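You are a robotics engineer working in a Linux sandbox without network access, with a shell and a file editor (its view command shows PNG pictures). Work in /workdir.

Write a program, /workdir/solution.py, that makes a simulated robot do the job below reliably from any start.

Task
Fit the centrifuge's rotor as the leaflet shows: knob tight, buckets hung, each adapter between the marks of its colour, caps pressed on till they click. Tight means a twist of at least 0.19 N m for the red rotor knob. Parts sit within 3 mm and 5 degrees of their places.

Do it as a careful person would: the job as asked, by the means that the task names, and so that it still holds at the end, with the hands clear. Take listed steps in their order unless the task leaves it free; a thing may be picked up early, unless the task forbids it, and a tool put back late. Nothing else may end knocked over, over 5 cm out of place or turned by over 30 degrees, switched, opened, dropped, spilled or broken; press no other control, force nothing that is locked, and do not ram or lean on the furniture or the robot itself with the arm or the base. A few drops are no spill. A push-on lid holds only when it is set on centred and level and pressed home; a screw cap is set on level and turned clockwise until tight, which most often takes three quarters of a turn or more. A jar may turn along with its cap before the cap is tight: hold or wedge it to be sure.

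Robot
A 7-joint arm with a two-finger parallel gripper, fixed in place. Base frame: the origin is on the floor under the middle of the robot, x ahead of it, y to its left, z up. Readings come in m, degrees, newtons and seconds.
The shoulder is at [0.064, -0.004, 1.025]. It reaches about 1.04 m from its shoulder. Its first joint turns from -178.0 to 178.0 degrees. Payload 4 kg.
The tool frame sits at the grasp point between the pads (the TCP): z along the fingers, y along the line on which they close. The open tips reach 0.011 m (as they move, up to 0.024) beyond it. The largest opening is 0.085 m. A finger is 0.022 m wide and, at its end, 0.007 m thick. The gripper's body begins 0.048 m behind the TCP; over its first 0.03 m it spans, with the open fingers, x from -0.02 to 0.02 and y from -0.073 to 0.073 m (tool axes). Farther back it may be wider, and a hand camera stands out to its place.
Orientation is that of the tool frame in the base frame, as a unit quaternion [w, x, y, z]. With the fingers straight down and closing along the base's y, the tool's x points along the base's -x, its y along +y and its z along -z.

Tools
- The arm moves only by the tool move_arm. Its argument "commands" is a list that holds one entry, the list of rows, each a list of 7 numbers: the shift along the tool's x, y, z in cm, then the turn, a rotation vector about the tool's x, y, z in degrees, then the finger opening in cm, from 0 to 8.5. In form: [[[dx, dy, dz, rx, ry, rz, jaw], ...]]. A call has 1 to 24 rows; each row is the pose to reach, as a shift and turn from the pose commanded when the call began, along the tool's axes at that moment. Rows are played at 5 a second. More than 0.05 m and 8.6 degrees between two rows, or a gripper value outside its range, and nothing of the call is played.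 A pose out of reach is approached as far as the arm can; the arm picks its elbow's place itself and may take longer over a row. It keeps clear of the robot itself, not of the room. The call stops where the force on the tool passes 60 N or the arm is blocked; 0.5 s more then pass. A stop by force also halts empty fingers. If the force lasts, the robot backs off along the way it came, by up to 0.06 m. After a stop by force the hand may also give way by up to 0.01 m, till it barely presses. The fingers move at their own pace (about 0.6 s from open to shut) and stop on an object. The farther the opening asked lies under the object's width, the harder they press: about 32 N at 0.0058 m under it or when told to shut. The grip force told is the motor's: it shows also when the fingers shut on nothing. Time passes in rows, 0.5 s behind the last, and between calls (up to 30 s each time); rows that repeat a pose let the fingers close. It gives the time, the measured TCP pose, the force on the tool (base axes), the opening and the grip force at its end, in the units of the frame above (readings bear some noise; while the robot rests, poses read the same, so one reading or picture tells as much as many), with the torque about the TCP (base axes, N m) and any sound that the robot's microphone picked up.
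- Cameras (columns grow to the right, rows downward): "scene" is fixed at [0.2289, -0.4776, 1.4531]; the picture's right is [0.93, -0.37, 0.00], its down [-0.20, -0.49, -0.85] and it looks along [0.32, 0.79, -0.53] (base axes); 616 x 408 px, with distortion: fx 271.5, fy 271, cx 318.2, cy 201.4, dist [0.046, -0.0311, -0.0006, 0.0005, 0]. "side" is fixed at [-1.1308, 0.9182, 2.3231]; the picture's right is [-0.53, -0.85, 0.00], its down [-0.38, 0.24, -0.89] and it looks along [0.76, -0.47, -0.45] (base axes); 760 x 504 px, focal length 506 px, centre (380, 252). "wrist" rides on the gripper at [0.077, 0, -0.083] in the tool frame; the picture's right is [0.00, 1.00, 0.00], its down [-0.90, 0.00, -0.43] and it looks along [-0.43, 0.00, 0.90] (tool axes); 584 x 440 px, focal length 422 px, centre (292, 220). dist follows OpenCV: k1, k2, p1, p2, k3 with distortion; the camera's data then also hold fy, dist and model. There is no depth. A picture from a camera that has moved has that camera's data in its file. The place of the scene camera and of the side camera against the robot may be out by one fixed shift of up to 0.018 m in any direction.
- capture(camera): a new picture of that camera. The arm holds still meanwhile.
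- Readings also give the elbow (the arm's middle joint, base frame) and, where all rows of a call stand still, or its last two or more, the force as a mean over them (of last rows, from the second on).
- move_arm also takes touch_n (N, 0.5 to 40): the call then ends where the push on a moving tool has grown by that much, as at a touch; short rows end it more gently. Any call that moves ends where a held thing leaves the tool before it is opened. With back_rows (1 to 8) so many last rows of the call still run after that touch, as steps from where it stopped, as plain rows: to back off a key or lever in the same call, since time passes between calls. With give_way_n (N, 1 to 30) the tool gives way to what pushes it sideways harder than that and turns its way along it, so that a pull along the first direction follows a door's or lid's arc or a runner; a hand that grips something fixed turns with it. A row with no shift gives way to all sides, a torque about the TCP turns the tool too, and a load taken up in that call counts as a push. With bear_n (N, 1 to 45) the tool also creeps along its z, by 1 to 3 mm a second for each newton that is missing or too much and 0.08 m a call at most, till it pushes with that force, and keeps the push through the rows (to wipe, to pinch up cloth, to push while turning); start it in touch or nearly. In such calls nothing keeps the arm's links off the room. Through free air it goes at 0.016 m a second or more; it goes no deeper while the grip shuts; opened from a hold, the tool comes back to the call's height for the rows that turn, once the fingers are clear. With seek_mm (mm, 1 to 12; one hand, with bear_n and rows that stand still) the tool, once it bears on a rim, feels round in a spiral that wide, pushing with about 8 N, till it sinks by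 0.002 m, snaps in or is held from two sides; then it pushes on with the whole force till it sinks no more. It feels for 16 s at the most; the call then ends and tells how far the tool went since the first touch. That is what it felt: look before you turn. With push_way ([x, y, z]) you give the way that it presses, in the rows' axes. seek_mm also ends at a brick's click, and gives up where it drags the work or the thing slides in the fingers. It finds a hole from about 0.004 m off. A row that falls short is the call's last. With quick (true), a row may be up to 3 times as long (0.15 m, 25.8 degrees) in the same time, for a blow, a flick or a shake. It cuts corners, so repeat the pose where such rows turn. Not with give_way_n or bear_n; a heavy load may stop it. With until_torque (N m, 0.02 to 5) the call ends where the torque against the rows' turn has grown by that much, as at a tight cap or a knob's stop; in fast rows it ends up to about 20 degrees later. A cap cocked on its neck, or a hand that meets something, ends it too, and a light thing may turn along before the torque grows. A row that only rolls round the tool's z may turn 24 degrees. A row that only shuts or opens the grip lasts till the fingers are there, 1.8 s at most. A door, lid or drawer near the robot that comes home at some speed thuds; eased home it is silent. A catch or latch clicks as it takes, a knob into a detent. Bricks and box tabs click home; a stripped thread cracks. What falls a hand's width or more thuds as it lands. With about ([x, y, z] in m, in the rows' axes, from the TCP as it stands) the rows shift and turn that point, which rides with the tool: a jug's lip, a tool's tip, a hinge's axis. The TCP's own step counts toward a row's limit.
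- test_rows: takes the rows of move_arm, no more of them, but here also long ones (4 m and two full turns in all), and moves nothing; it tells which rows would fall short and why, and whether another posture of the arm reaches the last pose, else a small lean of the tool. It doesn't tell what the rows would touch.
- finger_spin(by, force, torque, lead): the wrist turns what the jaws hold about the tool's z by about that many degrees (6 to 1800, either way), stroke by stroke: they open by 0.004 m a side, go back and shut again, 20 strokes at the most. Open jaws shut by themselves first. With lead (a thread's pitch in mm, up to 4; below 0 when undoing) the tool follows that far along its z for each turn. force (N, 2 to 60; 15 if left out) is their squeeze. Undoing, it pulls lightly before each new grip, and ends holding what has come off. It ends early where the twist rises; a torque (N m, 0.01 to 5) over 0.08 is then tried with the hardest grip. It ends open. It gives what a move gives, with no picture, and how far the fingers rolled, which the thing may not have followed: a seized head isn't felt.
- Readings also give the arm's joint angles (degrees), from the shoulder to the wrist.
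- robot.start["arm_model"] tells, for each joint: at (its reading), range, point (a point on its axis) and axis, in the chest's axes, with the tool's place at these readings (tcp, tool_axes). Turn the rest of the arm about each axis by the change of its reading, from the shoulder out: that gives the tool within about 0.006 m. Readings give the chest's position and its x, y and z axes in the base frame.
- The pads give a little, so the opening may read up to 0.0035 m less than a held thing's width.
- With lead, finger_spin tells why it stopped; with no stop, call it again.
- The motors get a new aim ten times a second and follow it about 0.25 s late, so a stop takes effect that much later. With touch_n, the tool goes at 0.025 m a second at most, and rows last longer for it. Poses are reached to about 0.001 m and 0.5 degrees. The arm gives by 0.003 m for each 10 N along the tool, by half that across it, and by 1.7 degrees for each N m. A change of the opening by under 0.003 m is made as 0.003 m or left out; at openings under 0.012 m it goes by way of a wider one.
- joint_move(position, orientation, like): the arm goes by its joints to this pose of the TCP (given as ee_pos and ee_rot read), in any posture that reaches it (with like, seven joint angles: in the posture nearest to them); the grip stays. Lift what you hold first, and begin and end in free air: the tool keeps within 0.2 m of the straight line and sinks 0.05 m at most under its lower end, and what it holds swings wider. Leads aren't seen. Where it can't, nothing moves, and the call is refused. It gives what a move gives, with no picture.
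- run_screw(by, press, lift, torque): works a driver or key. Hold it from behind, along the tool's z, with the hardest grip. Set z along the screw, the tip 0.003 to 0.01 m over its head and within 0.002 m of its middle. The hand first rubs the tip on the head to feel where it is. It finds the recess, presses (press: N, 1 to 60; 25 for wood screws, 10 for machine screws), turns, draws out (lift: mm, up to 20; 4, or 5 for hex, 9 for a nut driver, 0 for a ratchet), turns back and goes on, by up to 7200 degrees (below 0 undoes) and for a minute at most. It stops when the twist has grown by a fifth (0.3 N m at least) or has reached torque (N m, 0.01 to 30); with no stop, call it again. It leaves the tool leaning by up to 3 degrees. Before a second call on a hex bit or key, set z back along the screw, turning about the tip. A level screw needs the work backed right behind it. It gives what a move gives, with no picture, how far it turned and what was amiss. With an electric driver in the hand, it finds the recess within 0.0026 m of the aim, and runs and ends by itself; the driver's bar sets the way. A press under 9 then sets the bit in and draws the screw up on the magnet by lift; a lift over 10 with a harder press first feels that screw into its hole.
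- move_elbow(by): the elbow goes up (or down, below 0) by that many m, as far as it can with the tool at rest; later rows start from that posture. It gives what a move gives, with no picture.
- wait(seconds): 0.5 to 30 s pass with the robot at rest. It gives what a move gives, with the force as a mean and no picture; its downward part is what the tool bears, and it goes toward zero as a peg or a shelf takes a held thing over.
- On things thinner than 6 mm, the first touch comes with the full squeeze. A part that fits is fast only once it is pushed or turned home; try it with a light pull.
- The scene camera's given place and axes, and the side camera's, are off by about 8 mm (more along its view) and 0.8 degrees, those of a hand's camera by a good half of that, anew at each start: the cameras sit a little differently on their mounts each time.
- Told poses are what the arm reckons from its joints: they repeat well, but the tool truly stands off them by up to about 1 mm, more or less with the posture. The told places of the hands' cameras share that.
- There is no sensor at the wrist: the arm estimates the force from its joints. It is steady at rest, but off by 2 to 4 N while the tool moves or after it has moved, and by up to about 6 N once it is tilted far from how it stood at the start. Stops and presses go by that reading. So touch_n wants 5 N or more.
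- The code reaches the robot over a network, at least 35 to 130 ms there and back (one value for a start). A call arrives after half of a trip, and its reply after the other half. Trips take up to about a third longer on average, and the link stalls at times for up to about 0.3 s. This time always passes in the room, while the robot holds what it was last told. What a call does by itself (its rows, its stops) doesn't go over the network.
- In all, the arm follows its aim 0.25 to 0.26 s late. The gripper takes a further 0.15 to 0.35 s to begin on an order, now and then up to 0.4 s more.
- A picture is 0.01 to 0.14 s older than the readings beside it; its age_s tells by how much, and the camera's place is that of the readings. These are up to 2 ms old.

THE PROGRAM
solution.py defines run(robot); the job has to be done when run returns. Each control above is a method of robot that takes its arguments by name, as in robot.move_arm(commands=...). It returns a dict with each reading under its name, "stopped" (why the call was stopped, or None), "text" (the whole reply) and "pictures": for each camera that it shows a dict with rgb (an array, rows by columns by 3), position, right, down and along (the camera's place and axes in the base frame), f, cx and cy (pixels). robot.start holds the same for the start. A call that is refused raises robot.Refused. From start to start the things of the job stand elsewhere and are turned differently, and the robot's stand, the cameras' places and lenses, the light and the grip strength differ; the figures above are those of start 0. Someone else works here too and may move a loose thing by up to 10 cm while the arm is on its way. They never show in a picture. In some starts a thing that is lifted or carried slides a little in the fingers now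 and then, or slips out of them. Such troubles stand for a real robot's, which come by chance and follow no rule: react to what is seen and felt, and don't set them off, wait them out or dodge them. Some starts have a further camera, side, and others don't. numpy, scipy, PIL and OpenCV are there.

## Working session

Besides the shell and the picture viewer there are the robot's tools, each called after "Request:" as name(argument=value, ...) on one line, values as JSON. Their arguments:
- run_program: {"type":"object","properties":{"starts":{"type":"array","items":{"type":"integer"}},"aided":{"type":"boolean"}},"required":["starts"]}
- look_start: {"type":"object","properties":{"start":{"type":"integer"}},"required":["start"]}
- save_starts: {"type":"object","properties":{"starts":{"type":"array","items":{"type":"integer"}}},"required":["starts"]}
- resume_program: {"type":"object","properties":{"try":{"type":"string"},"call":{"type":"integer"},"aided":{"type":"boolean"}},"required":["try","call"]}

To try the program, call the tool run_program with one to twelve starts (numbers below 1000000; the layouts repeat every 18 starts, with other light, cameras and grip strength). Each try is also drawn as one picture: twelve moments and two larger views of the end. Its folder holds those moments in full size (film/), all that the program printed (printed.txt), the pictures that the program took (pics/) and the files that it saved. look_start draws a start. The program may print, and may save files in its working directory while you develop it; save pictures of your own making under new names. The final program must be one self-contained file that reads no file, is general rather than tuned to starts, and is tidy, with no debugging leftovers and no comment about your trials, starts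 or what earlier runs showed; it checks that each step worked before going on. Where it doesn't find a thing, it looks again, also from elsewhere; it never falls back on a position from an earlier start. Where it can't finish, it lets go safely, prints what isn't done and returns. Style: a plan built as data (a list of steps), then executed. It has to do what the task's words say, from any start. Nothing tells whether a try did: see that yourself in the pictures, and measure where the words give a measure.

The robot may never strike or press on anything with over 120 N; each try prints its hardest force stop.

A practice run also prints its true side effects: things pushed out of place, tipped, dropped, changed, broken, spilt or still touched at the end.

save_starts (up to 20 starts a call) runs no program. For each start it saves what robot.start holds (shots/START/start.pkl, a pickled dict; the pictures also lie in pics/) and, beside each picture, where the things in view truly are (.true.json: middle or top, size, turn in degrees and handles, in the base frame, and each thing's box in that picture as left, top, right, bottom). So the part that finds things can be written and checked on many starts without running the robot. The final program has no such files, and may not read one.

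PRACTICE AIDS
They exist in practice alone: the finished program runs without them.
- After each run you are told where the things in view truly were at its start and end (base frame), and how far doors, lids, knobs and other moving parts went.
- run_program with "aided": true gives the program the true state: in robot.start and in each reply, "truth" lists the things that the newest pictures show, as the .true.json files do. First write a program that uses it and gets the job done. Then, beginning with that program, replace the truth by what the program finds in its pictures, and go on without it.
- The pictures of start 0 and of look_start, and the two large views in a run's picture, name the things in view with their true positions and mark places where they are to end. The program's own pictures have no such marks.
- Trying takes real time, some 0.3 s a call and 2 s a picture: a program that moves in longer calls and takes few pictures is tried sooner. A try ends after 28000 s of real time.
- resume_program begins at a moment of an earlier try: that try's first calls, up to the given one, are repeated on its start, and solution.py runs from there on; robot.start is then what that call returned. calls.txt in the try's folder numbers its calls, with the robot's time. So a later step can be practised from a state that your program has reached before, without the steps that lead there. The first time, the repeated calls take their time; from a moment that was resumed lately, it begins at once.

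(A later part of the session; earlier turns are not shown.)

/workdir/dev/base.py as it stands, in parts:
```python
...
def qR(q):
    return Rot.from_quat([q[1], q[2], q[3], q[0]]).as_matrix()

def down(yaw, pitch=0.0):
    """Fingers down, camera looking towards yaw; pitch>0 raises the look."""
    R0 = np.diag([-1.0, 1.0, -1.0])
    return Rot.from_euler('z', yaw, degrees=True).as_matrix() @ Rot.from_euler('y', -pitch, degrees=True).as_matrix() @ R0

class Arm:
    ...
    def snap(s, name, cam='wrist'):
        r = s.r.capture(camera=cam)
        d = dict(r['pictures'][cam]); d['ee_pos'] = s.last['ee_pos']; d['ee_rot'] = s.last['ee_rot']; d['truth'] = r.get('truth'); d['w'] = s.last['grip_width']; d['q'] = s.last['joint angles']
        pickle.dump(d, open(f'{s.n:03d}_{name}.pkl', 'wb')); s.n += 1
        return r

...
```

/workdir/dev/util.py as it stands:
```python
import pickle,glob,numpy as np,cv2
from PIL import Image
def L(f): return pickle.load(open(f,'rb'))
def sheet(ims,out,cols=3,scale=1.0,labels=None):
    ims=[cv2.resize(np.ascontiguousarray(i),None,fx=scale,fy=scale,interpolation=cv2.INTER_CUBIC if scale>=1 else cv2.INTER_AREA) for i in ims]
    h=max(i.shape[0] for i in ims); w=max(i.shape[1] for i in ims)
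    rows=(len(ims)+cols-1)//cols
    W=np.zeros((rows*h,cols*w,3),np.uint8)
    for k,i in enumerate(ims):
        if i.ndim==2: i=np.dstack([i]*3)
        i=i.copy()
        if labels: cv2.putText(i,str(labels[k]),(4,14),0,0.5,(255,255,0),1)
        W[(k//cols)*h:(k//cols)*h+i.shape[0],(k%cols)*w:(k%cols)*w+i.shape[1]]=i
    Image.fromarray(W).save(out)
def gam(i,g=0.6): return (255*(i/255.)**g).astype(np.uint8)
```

```bash
cd /workdir; head -c 3000 runs/003_start0/printed.txt
```

```text
J t 7.6 pos [0.5077, -0.0393, 1.2003] err [-0.6 -0.1  0.3] [ 0.14 -0.05  0.05] F [0.9, -0.4, -1.9] M [0.28, -0.07, 0.07] w 0.0853 0.0 stop None 
     [-5.2 -2.5  0.  88.3 -0.1 64.2  0.3] [-4.6, -2.7, 0.7, 88.5, -0.3, 64.0, 0.4]
t: 7.6
ee_pos: [0.5077, -0.0393, 1.2003]
ee_rot: [0.01, 0.965, -0.042, 0.259]
force: [0.9, -0.4, -1.9]
moment: [0.28, -0.07, 0.07]
grip_width: 0.0853
gripper_force: 0.0
joint angles: [-4.6, -2.7, 0.7, 88.5, -0.3, 64.0, 0.4]
elbow: [0.0402, -0.004, 1.445]
chest position: [0.0001, -0.0, 1.0248]
chest axes: [[1.0, 0.0, 0.0], [0.0, 1.0, 0.0], [0.0, 0.0, 1.0]]
J t 10.3 pos [0.428, 0.2585, 1.1999] err [-0.6  0.4 -0.1] [-0.25 -0.22 -0.13] F [0.2, -1.7, -0.5] M [0.51, -0.03, 0.11] w 0.0853 0.1 stop None 
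     [34.8 -2.5  0.  88.3 -0.1 64.2  0.3] [27.1, -2.3, -7.6, 88.1, -0.1, 64.2, 0.2]
J t 13.0 pos [0.1761, 0.4344, 1.2001] err [-0.4 -0.3  0.1] [ 0.09 -0.04  0.02] F [0.0, -0.6, -0.8] M [0.33, 0.01, 0.04] w 0.0853 0.0 stop None 
     [74.8 -2.5  0.  88.3 -0.1 64.2  0.3] [73.3, -2.6, -1.5, 88.4, -0.1, 64.0, 0.3]
J t 17.4 pos [0.5177, 0.158, 1.0496] err [-0.2 -0.5 -0.4] [ 0.05  0.1  -0.08] F [-0.9, 0.2, 0.7] M [-0.06, -0.21, -0.09] w 0.0853 0.0 stop None 
     [ 18.9  24.4   0.   74.4  -0.   81.1 -70.8] [19.5, 24.4, 1.1, 74.6, -0.6, 81.1, -70.3]
J t 22.7 pos [0.5183, 0.1584, 1.0501] err [ 0.4 -0.1  0.1] [-0.15  0.07 -0.2 ] F [-0.9, -1.7, 0.5] M [0.32, -0.15, -0.16] w 0.0853 0.0 stop None 
     [19.  24.4  0.  74.4 -0.  81.1 19.2] [18.1, 24.6, -1.6, 74.2, 0.8, 81.3, 18.3]
J t 28.1 pos [0.5179, 0.1579, 1.0499] err [-0.  -0.6 -0.1] [ 0.   -0.26  0.08] F [-0.2, 0.4, 0.3] M [-0.01, -0.08, -0.06] w 0.0853 0.1 stop None 
     [ 19.   24.4   0.   74.4  -0.   81.1 109.2] [17.8, 24.3, -1.7, 74.7, 0.7, 80.9, 108.8]
J t 32.7 pos [0.5183, 0.158, 1.0307] err [ 0.4 -0.5  0.7] [0.18 0.11 0.31] F [-0.4, -0.1, -2.0] M [0.29, -0.1, -0.05] w 0.0853 0.1 stop None 
     [ 12.2  10.5   0.  103.6 -15.4  44.2  35. ] [13.1, 10.5, 1.4, 103.4, -16.1, 44.7, 35.9]
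J t 37.3 pos [0.5178, 0.1586, 0.93] err [-0.1  0.1  0. ] [-0.1   0.05 -0.08] F [0.6, -0.9, -0.7] M [0.23, 0.08, -0.08] w 0.0853 0.2 stop None 
     [ 19.   29.7   0.   88.9  -0.   61.4 109.2] [18.0, 29.9, -1.4, 88.8, 0.8, 61.5, 108.4]
J t 42.6 pos [0.5179, 0.1581, 0.9301] err [-0.  -0.4  0.1] [0.32 0.11 0.16] F [-0.1, 1.1, 1.8] M [-0.09, -0.08, -0.05] w 0.0853 0.0 stop None 
     [19.  29.7  0.  88.9 -0.  61.4 19.2] [19.0, 29.7, 0.4, 88.9, -0.6, 61.4, 19.9]
J t 48.0 pos [0.5181, 0.1587, 0.9304] err [0.2 0.2 0.4] [ 0.    0.   -0.08] F [0.4, 0.1, -0.4] M [-0.04, 0.09, -0.07] w 0.0853 0.1 stop None 
     [ 18.9  29.7   0.   88.9  -0.   61.4 -70.8] [19.6, 29.7, 0.9, 88.8, -0.5, 61.4, -70.5]
J t 52.4 pos [0.5177, 0.1581, 0.9294] err [-0.2 -0.4 -0.6] [-0.14 -0.21 -0.07] F [-2.0, -0.3, 0.4] M [0.06, -0.37, -0.09] w 0.0853 0.1 stop None 
     [  18.9   29.7    0.    88.9   -0.    61.3 -140.8] [20.1, 29.6, 1.7, 89.2, -0.7, 61.0, -140.2]
J t 55.8 pos [0.5182, 0.1584, 1.0002] err [ 0.3 -0.1  0.2] [ 0.05 -0.15 -0.0
```

```bash
cd /workdir/dev && python3 -c "
from util import *
from base import *
fs=sorted(glob.glob('../runs/003_start0/*.pkl'))
D=[L(f) for f in fs]
for d in D[:14]:
    Rc=np.array([d['right'],d['down'],d['along']]).T; Rt=qR(d['ee_rot'])
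    print(np.round(Rt.T@(d['position']-d['ee_pos'])*1000,2), np.round(Rot.from_matrix(Rt.T@Rc).as_euler('xyz',degrees=True),2))
sheet([D[i]['rgb'] for i in range(12)],'../v/b.png',3,1.0,range(12))
sheet([D[i]['rgb'] for i in range(12,24)],'../v/c.png',3,1.0,range(12,24))
"
```

```text
[ 76.65   0.18 -82.74] [-2.535e+01  7.000e-02  9.004e+01]
[ 76.89   0.65 -82.6 ] [-2.552e+01  3.000e-02  9.002e+01]
[ 76.96  -0.27 -82.77] [-25.49   0.11  89.91]
[ 76.98   0.5  -82.64] [-2.541e+01 -5.000e-02  8.992e+01]
[ 7.687e+01 -6.000e-02 -8.280e+01] [-25.45   0.15  90.  ]
[ 76.91   0.43 -82.61] [-2.549e+01 -3.000e-02  9.000e+01]
[ 7.674e+01  2.000e-02 -8.215e+01] [-25.54   0.17  90.01]
[ 76.81   0.59 -82.57] [-2.546e+01  2.000e-02  9.002e+01]
[ 7.711e+01  1.000e-02 -8.225e+01] [-25.52   0.15  90.02]
[ 7.672e+01 -2.000e-02 -8.260e+01] [-25.42   0.    90.08]
[ 76.73  -0.   -82.49] [-2.545e+01 -6.000e-02  8.994e+01]
[ 77.02   0.45 -82.61] [-25.46   0.    90.09]
[ 77.05   0.42 -82.27] [-2.547e+01  2.000e-02  9.011e+01]
[ 76.65   0.33 -82.55] [-2.543e+01  2.000e-02  9.000e+01]
```

View /workdir/v/b.png

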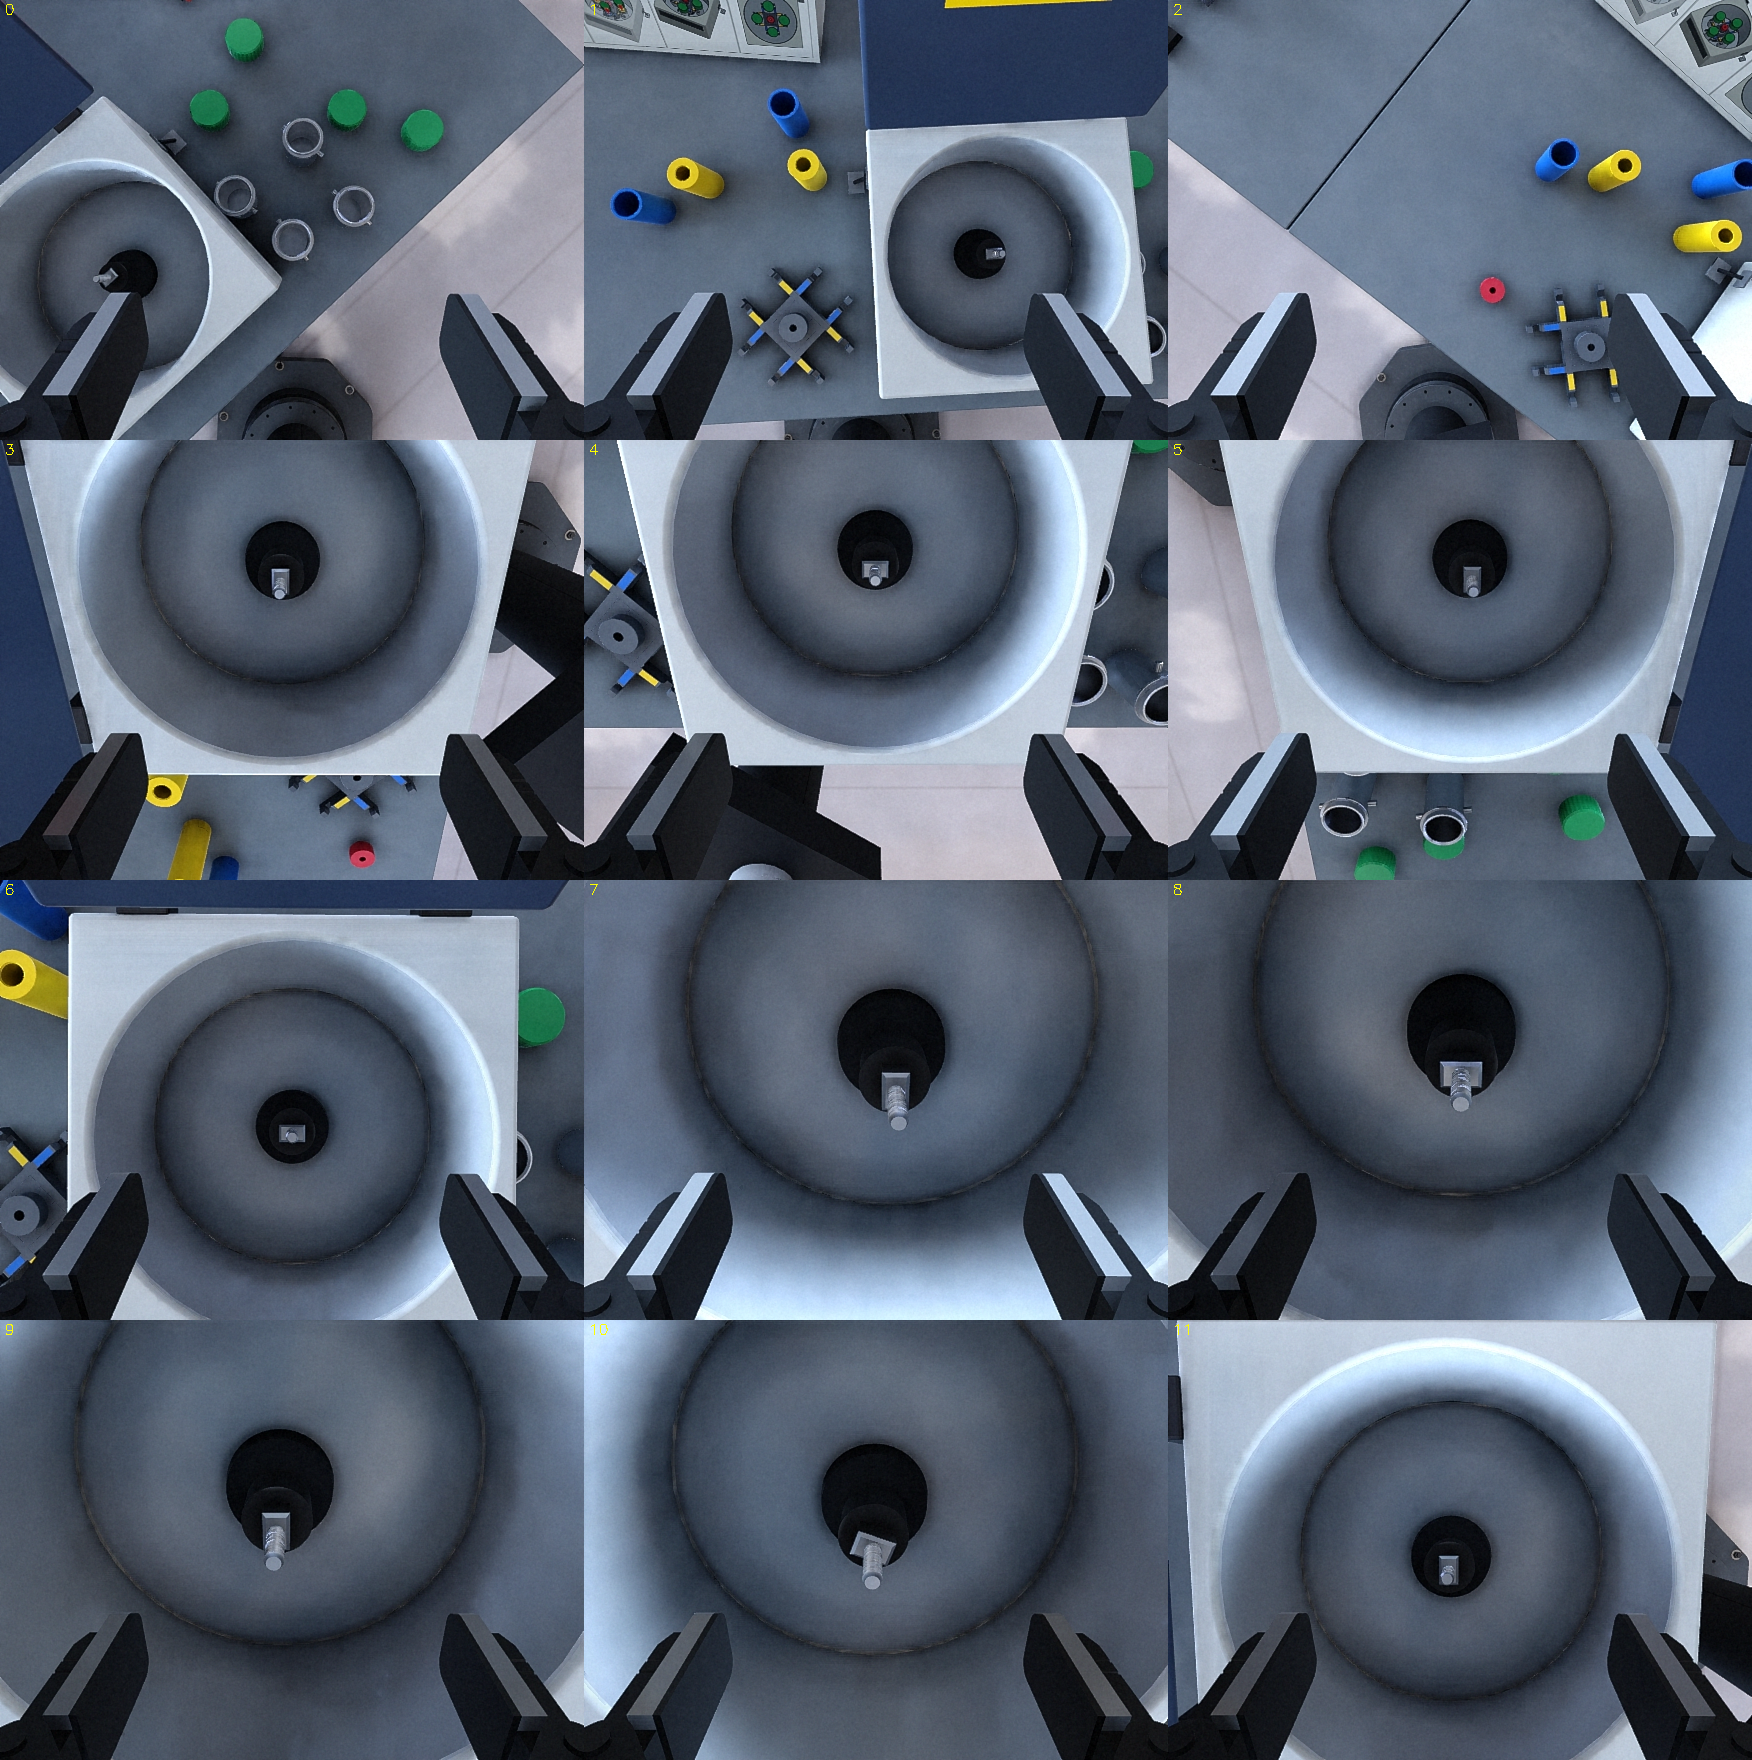

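View /workdir/v/c.png

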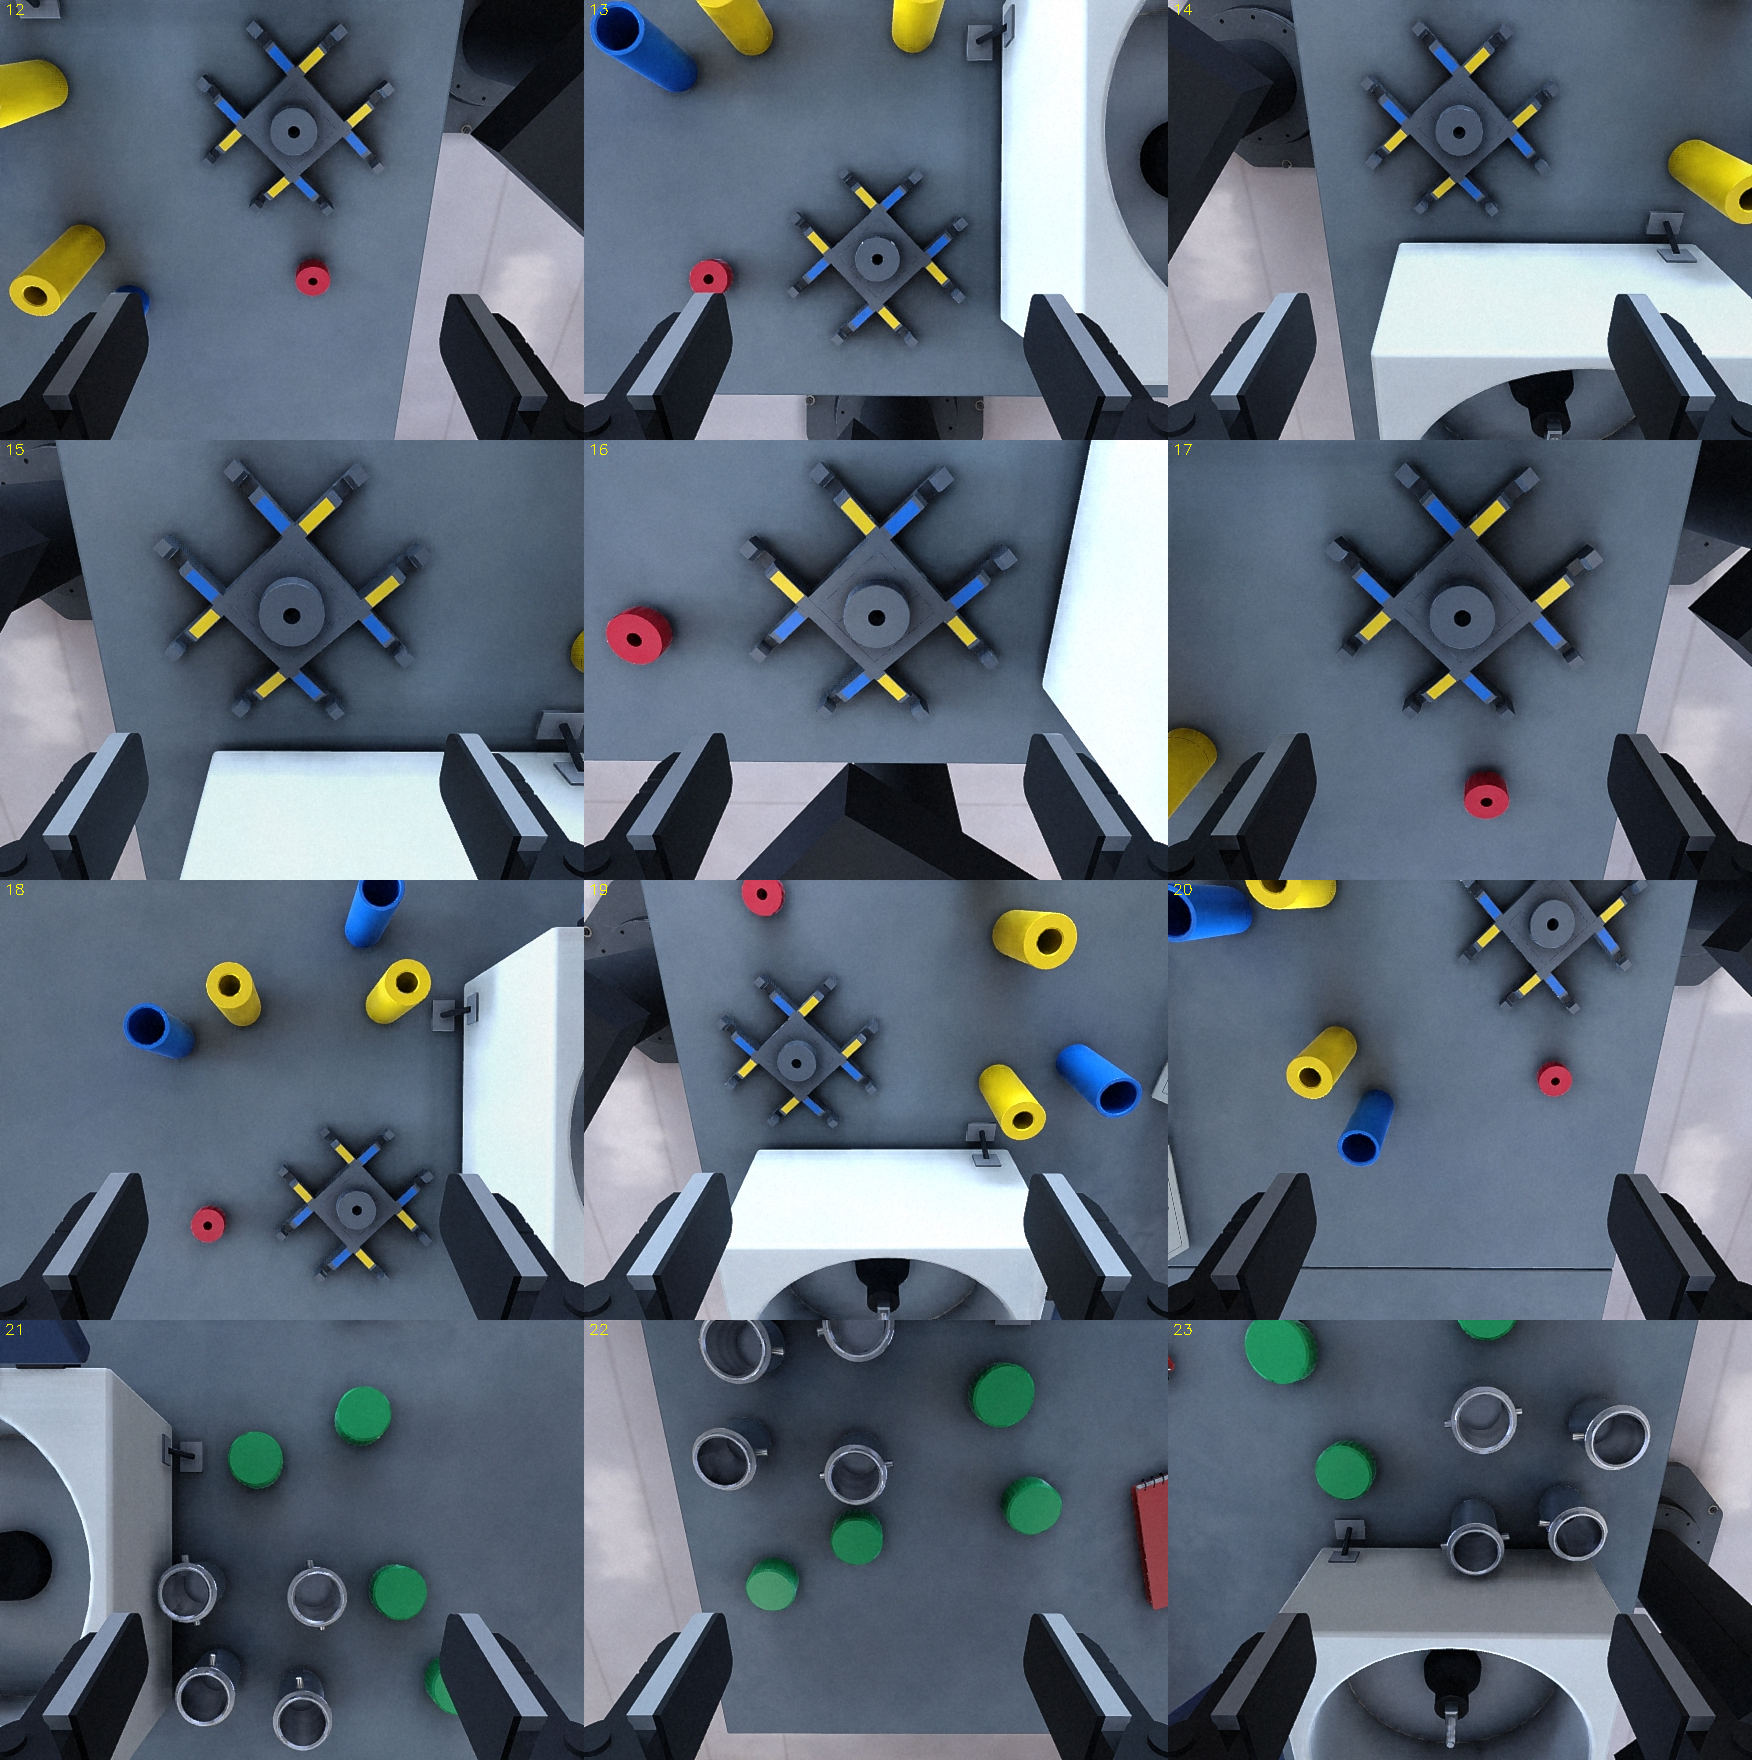

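```bash
cd /workdir/dev && sed -i "s/d\['q'\] = s.last\['joint angles'\]/d['q'] = s.last['joint angles']; d['cp'] = s.p; d['cR'] = s.R/" base.py && cat > ba.py <<'EOF'
from util import *
from base import *
from scipy.optimize import least_squares
np.set_printoptions(suppress=True,linewidth=160,precision=3)
fs=sorted(glob.glob('../runs/003_start0/*.pkl'))
D=[L(f) for f in fs]
sh=np.array([.06,0,0]); C=[]
for az in (-5,35,75):
    u = np.array([np.cos(np.radians(az)), np.sin(np.radians(az)), 0]); C.append((sh+u*0.45+[0, 0, 1.2], down(az+180, -30)))
f=np.array([.79,.62,0]); f/=np.linalg.norm(f); c=np.array([.632,.248,0])-.145*f; fy=np.degrees(np.arctan2(f[1],f[0])); l=np.array([-f[1],f[0],0])
for y, z, pt, off in [(90, 1.05, 0, 0), (180, 1.05, 0, 0), (270, 1.05, 0, 0), (180, 1.03, -25, 0), (270, 0.93, 0, 0), (180, 0.93, 0, 0), (90, 0.93, 0, 0), (20, 0.93, 0, 0), (90, 1.0, -20, 0)]: C.append((c+[0,0,z],down(fy+y,pt)))
ro=np.array([.313,.303,0])
for y, z, pt in [(90, 1.0, 0), (180, 1.0, -25), (270, 1.0, 0), (270, 0.9, 0), (180, 0.9, 0), (90, 0.9, 0)]: C.append((ro+[0,0,z],down(fy+y,pt)))
for s in (.3,-.25):
    for y,pt in [(180,-25),(270,0),(90,0)]: C.append((c+l*s+[0,0,1.05],down(fy+y,pt)))
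for d,(p,R) in zip(D,C):
    d['cp']=p; d['cR']=R
    d['Rc']=np.array([d['right'],d['down'],d['along']]).T
if __name__=='__main__':
    A=[]
    for d in D:
        A.append(np.r_[d['cR'].T@(d['position']-d['cp'])*1000, Rot.from_matrix(d['cR'].T@d['Rc']).as_euler('xyz',degrees=True)]); print(A[-1])
    print(np.mean(A,0),np.std(A,0))
EOF
python3 ba.py
```

```text
[ 76.241   0.559 -83.346 -25.309  -0.079  90.06 ]
[ 76.543  -0.597 -82.709 -25.481   0.378  89.967]
[ 76.561  -0.588 -83.161 -25.391   0.111  89.884]
[ 77.36    1.01  -82.1   -25.514   0.002  89.994]
[ 77.315   0.397 -82.7   -25.6     0.223  90.208]
[ 76.703  -0.355 -82.3   -25.646   0.17   89.928]
[ 76.991   0.825 -82.822 -25.518  -0.156  89.813]
[ 77.057   0.813 -82.5   -25.512  -0.079  90.093]
[ 76.692   0.544 -82.5   -25.403  -0.179  89.867]
[ 76.646  -0.186 -83.    -25.419   0.001  90.161]
[ 77.157   0.459 -81.9   -25.436  -0.318  90.009]
[ 77.231   0.585 -82.778 -25.417  -0.128  90.17 ]
[ 76.548   0.457 -82.2   -25.519  -0.079  90.083]
[ 76.648   0.537 -82.651 -25.446  -0.14   90.033]
[ 77.087  -0.391 -82.3   -25.589   0.209  89.843]
[ 76.279  -0.009 -82.4   -25.622   0.173  89.833]
[ 76.874   0.204 -82.4   -25.593  -0.012  89.802]
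[ 77.048   0.468 -81.9   -25.503  -0.16   89.912]
[ 77.294   0.143 -82.46  -25.741  -0.055  89.957]
[ 77.183   0.168 -82.8   -25.658   0.304  90.155]
[ 77.054   0.751 -82.7   -25.439  -0.224  90.069]
[ 76.495   0.077 -82.612 -25.488   0.328  90.122]
[ 77.176  -0.041 -82.3   -25.705   0.131  90.09 ]
[ 76.74    0.073 -82.7   -25.466  -0.159  89.786]
[ 76.872   0.246 -82.552 -25.517   0.011  89.993] [0.326 0.439 0.349 0.105 0.187 0.127]
```

```bash
cd /workdir/dev && cat > ba2.py <<'EOF'
from ba import *
from scipy.ndimage import map_coordinates
def cam(d,x):
    return d['position']+d['Rc']@x[:3], d['Rc']@Rot.from_rotvec(x[3:6]).as_matrix()
def proj(d,x,P):
    p,R=cam(d,x); c=(P-p)@R
    return c[...,:2]/c[...,2:]*d['f']+[d['cx']-.5,d['cy']-.5]
def edges(d,x,P,T,w=3):
    uv=proj(d,x,P); t=proj(d,x,P+T*1e-4)-uv; n=np.c_[t[:,1],-t[:,0]]; n/=np.linalg.norm(n,axis=1)[:,None]
    if 'sm' not in d: d['sm']=cv2.GaussianBlur(d['rgb'].astype(np.float32),(0,0),.7)
    s=np.arange(-w-.5,w+.51,.25)
    Q=uv[:,None]+n[:,None]*s[None,:,None]
    I=cv2.remap(d['sm'],Q[...,0].astype(np.float32),Q[...,1].astype(np.float32),cv2.INTER_CUBIC)
    g=np.linalg.norm(I[:,4:]-I[:,:-4],axis=2); s=s[2:-2]
    k=np.clip(g.argmax(1),1,len(s)-2); i=np.arange(len(P))
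    a,b,c=g[i,k-1],g[i,k],g[i,k+1]
    o=s[k]+.25*np.clip(.5*(a-c)/(a-2*b+c-1e-9),-1,1)
    ok=(uv[:,0]>5)&(uv[:,0]<579)&(uv[:,1]>5)&(uv[:,1]<435)&~((uv[:,1]>288)&(abs(uv[:,0]-292)>135))
    return uv+n*o[:,None],n,b*ok
def marks(g):
    r0,r1,y0,y1=g; P=[];T=[]
    for k in range(4):
        R=Rot.from_euler('z',90*k,degrees=True).as_matrix()
        for sg in (1,-1):
            for t in np.linspace(.15,.85,6):
                for y in (y0,y1): P.append(R@[r0+(r1-r0)*t,sg*y,0]);T.append(R[:,0])
            for t in (.35,.5,.65):
                for r in (r0,r1): P.append(R@[r,sg*(y0+(y1-y0)*t),0]);T.append(R[:,1])
    return np.array(P),np.array(T)
def world(x):
    P,T=marks(x[10:14]); R=Rot.from_euler('z',x[9]).as_matrix()
    return P@R.T+x[6:9],T@R.T
if __name__=='__main__':
    V=[D[i] for i in (1,12,13,14,15,16,17,18,19)]
    obs=[]
    for d in V:
        h=cv2.cvtColor(d['rgb'],cv2.COLOR_RGB2HSV); m=((h[...,1]>140)&(h[...,2]>110)).astype(np.uint8)
        n,lab,st,ce=cv2.connectedComponentsWithStats(m)
        c=proj(d,np.zeros(6),np.array([.313,.303,.756]))
        ce=ce[(st[:,4]>20)&(st[:,4]<900)]; ce=ce[np.argsort(np.linalg.norm(ce-c,axis=1))[:8]]
        r=np.c_[(ce-[291.5,219.5])/d['f'],np.ones(8)]@d['Rc'].T; P=d['position']+r*((.756-d['position'][2])/r[:,2:])
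        Q=P-P.mean(0); o=np.argsort((np.degrees(np.arctan2(Q[:,1],Q[:,0]))-81)%360); obs.append(ce[o]); P0=P[o]
    fun=lambda x:np.concatenate([(proj(d,x,x[6:].reshape(8,3))-o).ravel() for d,o in zip(V,obs)])
    s=least_squares(fun,np.r_[np.zeros(6),P0.ravel()]); x=s.x; print(x[:3]*1000,np.degrees(x[3:6]),np.std(s.fun)); P=x[6:].reshape(8,3); print(P.mean(0)*1000); print((P-P.mean(0))@Rot.from_euler('z',81,degrees=True).as_matrix()*1000)
    print(s.fun.reshape(-1,8,2).mean(1))
    x=np.r_[x[:6],P.mean(0),np.radians(81),.031,.049,.0235,.0295]
    for w in (3,2,1.5):
        P,T=world(x); E=[edges(d,x,P,T,w) for d in V]
        def fun(x):
            P,T=world(x)
            return np.concatenate([((proj(d,x,P)-e[0])*e[1]).sum(1)*(e[2]>5) for d,e in zip(V,E)])
        s=least_squares(fun,x,loss='soft_l1',f_scale=.3,x_scale=1e-3); x=s.x
        print(x[:3]*1000,np.degrees(x[3:6]),x[6:9]*1000,np.degrees(x[9]),x[10:]*1000,np.std(s.fun))
    np.save('x0.npy',x)
EOF
python3 ba2.py
```

```text
[-1.196  0.86  -2.982] [ 0.095  0.062 -0.04 ] 0.18712672750672382
[312.763 302.731 755.526]
[[ 43.384  27.876  -0.023]
 [ 27.274  43.72   -0.078]
 [-27.861  43.313  -0.045]
 [-43.711  27.219   0.124]
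 [-43.402 -27.817   0.06 ]
 [-27.274 -43.82    0.05 ]
 [ 27.84  -43.3    -0.094]
 [ 43.751 -27.191   0.006]]
[[-0.156  0.024]
 [-0.146  0.18 ]
 [-0.071  0.094]
 [ 0.184  0.018]
 [-0.318 -0.01 ]
 [ 0.212 -0.063]
 [ 0.021  0.025]
 [ 0.214 -0.127]
 [ 0.068 -0.158]]
[-1.21   0.932 -3.423] [ 0.123  0.062 -0.041] [312.754 302.737 755.373] 81.32469873143654 [33.149 51.519 23.695 31.341] 0.4694108858177633
[-1.171  0.846 -3.267] [ 0.105  0.054 -0.044] [312.744 302.739 755.488] 81.4110379018895 [33.889 52.754 23.682 31.401] 0.33831356288840064
[-1.108  0.834 -3.031] [ 0.094  0.04  -0.055] [312.742 302.742 755.698] 81.41597969568393 [33.846 53.221 23.647 31.353] 0.276988659742737
```

```bash
cd /workdir/dev && cat > meas.py <<'EOF'
from ba2 import *
x=np.load('x0.npy')
D2=[L(f) for f in sorted(glob.glob('../runs/002_start0/*.pkl'))]
for d in D2: d['Rc']=np.array([d['right'],d['down'],d['along']]).T
def ortho(d,o,u,v,ur,vr,res,grid=5,g=.6):
    a=np.arange(ur[0],ur[1],res); b=np.arange(vr[1],vr[0],-res)
    P=np.array(o)+a[None,:,None]*1e-3*np.array(u)+b[:,None,None]*1e-3*np.array(v)
    uv=proj(d,x,P).astype(np.float32)
    im=gam(cv2.remap(d['rgb'],uv[...,0],uv[...,1],cv2.INTER_CUBIC),g)
    ov=im.copy()
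    for t in range(int(np.ceil(ur[0]/grid))*grid,int(ur[1]),grid):
        k=int(round((t-ur[0])/res)); cv2.line(ov,(k,0),(k,9999),(255,0,0),1); cv2.putText(im,str(t),(k+1,12),0,.4,(255,255,0)); cv2.putText(ov,str(t),(k+1,12),0,.4,(255,255,0))
    for t in range(int(np.ceil(vr[0]/grid))*grid,int(vr[1]),grid):
        k=int(round((vr[1]-t)/res)); cv2.line(ov,(0,k),(9999,k),(255,0,0),1); cv2.putText(im,str(t),(1,k-1),0,.4,(255,255,0)); cv2.putText(ov,str(t),(1,k-1),0,.4,(255,255,0))
    return cv2.addWeighted(im,.75,ov,.25,0)
def ax(a): return np.array([np.cos(np.radians(a)),np.sin(np.radians(a)),0])
Z=np.array([0,0,1.])
if __name__=='__main__':
    o=x[6:9]; u=ax(81.41); v=ax(171.41)
    A=ortho(D2[3],o,u,v,(-5,80),(-40,40),.1)
    B=ortho(D2[5],o-Z*.016-u*.0315,v,Z,(0,85),(-10,35),.1)
    C_=ortho(D2[3],o+Z*.014,u,v,(-25,25),(-25,25),.1)
    E=ortho(D2[16],[.584,-.119,.74],ax(-47),Z,(-35,35),(-5,85),.1)
    sheet([A,E,B,C_],'../v/a.png',2)
EOF
python3 meas.py
```

```text
(no output)
```

View /workdir/v/a.png

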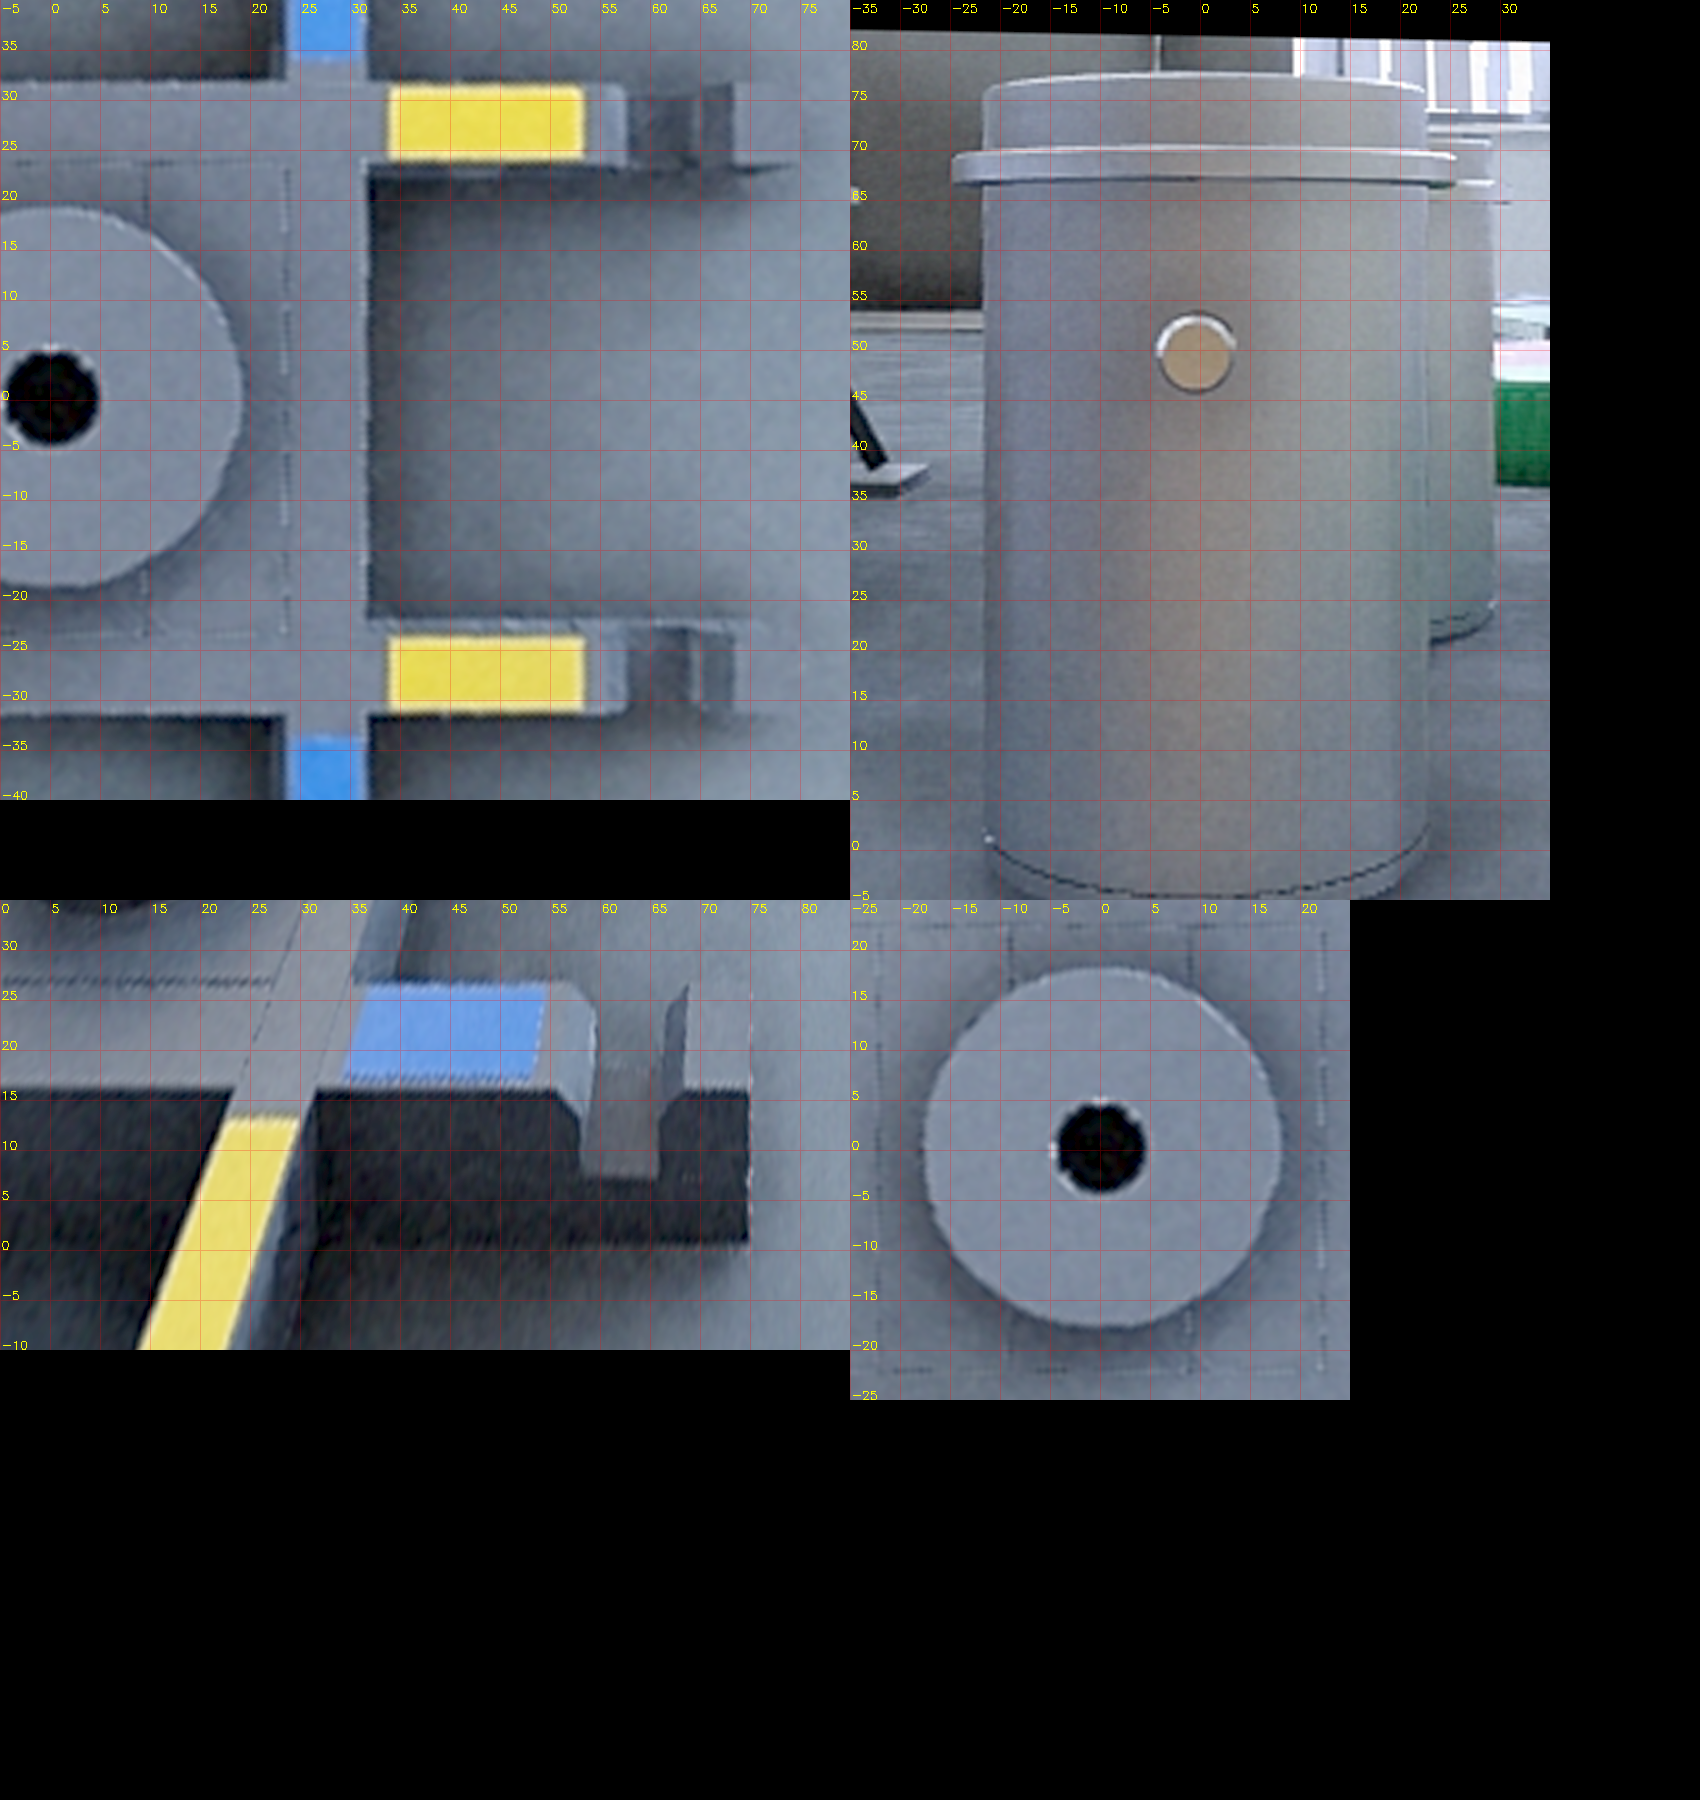

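```bash
cd /workdir/dev && cat > meas2.py <<'EOF'
from meas import *
def tri(obs):
    s=least_squares(lambda P:np.concatenate([proj(d,x,P)-uv for d,uv in obs]),[.5,.16,.85]); return s.x,s.fun
tip,r=tri([(D[7],(898.5-584,1123-880)),(D[8],(1461-1168,1103-880)),(D[9],(273.5,1563-1320)),(D[10],(872.5-584,1582.5-1320))]); print(tip*1000,r)
c=np.array([tip[0],tip[1],0]); F=ax(38.1); Lf=ax(128.1)
if __name__=='__main__':
  ims=[]
  for z in (tip[2],.828,.82):
    for d in (D[7],D[8],D[9],D2[11]):
        ims.append(ortho(d,c+Z*z,-Lf,F,(-22,22),(-22,22),.1,g=.5))
  sheet(ims,'../v/a.png',4)
  ims=[]
  for z in (.90,.75):
    for d in (D[6],D[4],D[1]):
        ims.append(ortho(d,c+Z*z,-Lf,F,(-150,150),(-150,170),.5,20))
  sheet(ims,'../v/b.png',3)
EOF
python3 meas2.py
```

```text
[524.362 163.818 873.402] [ 0.108 -0.359 -0.186  0.461 -0.147 -0.148 -0.418  0.04 ]
```

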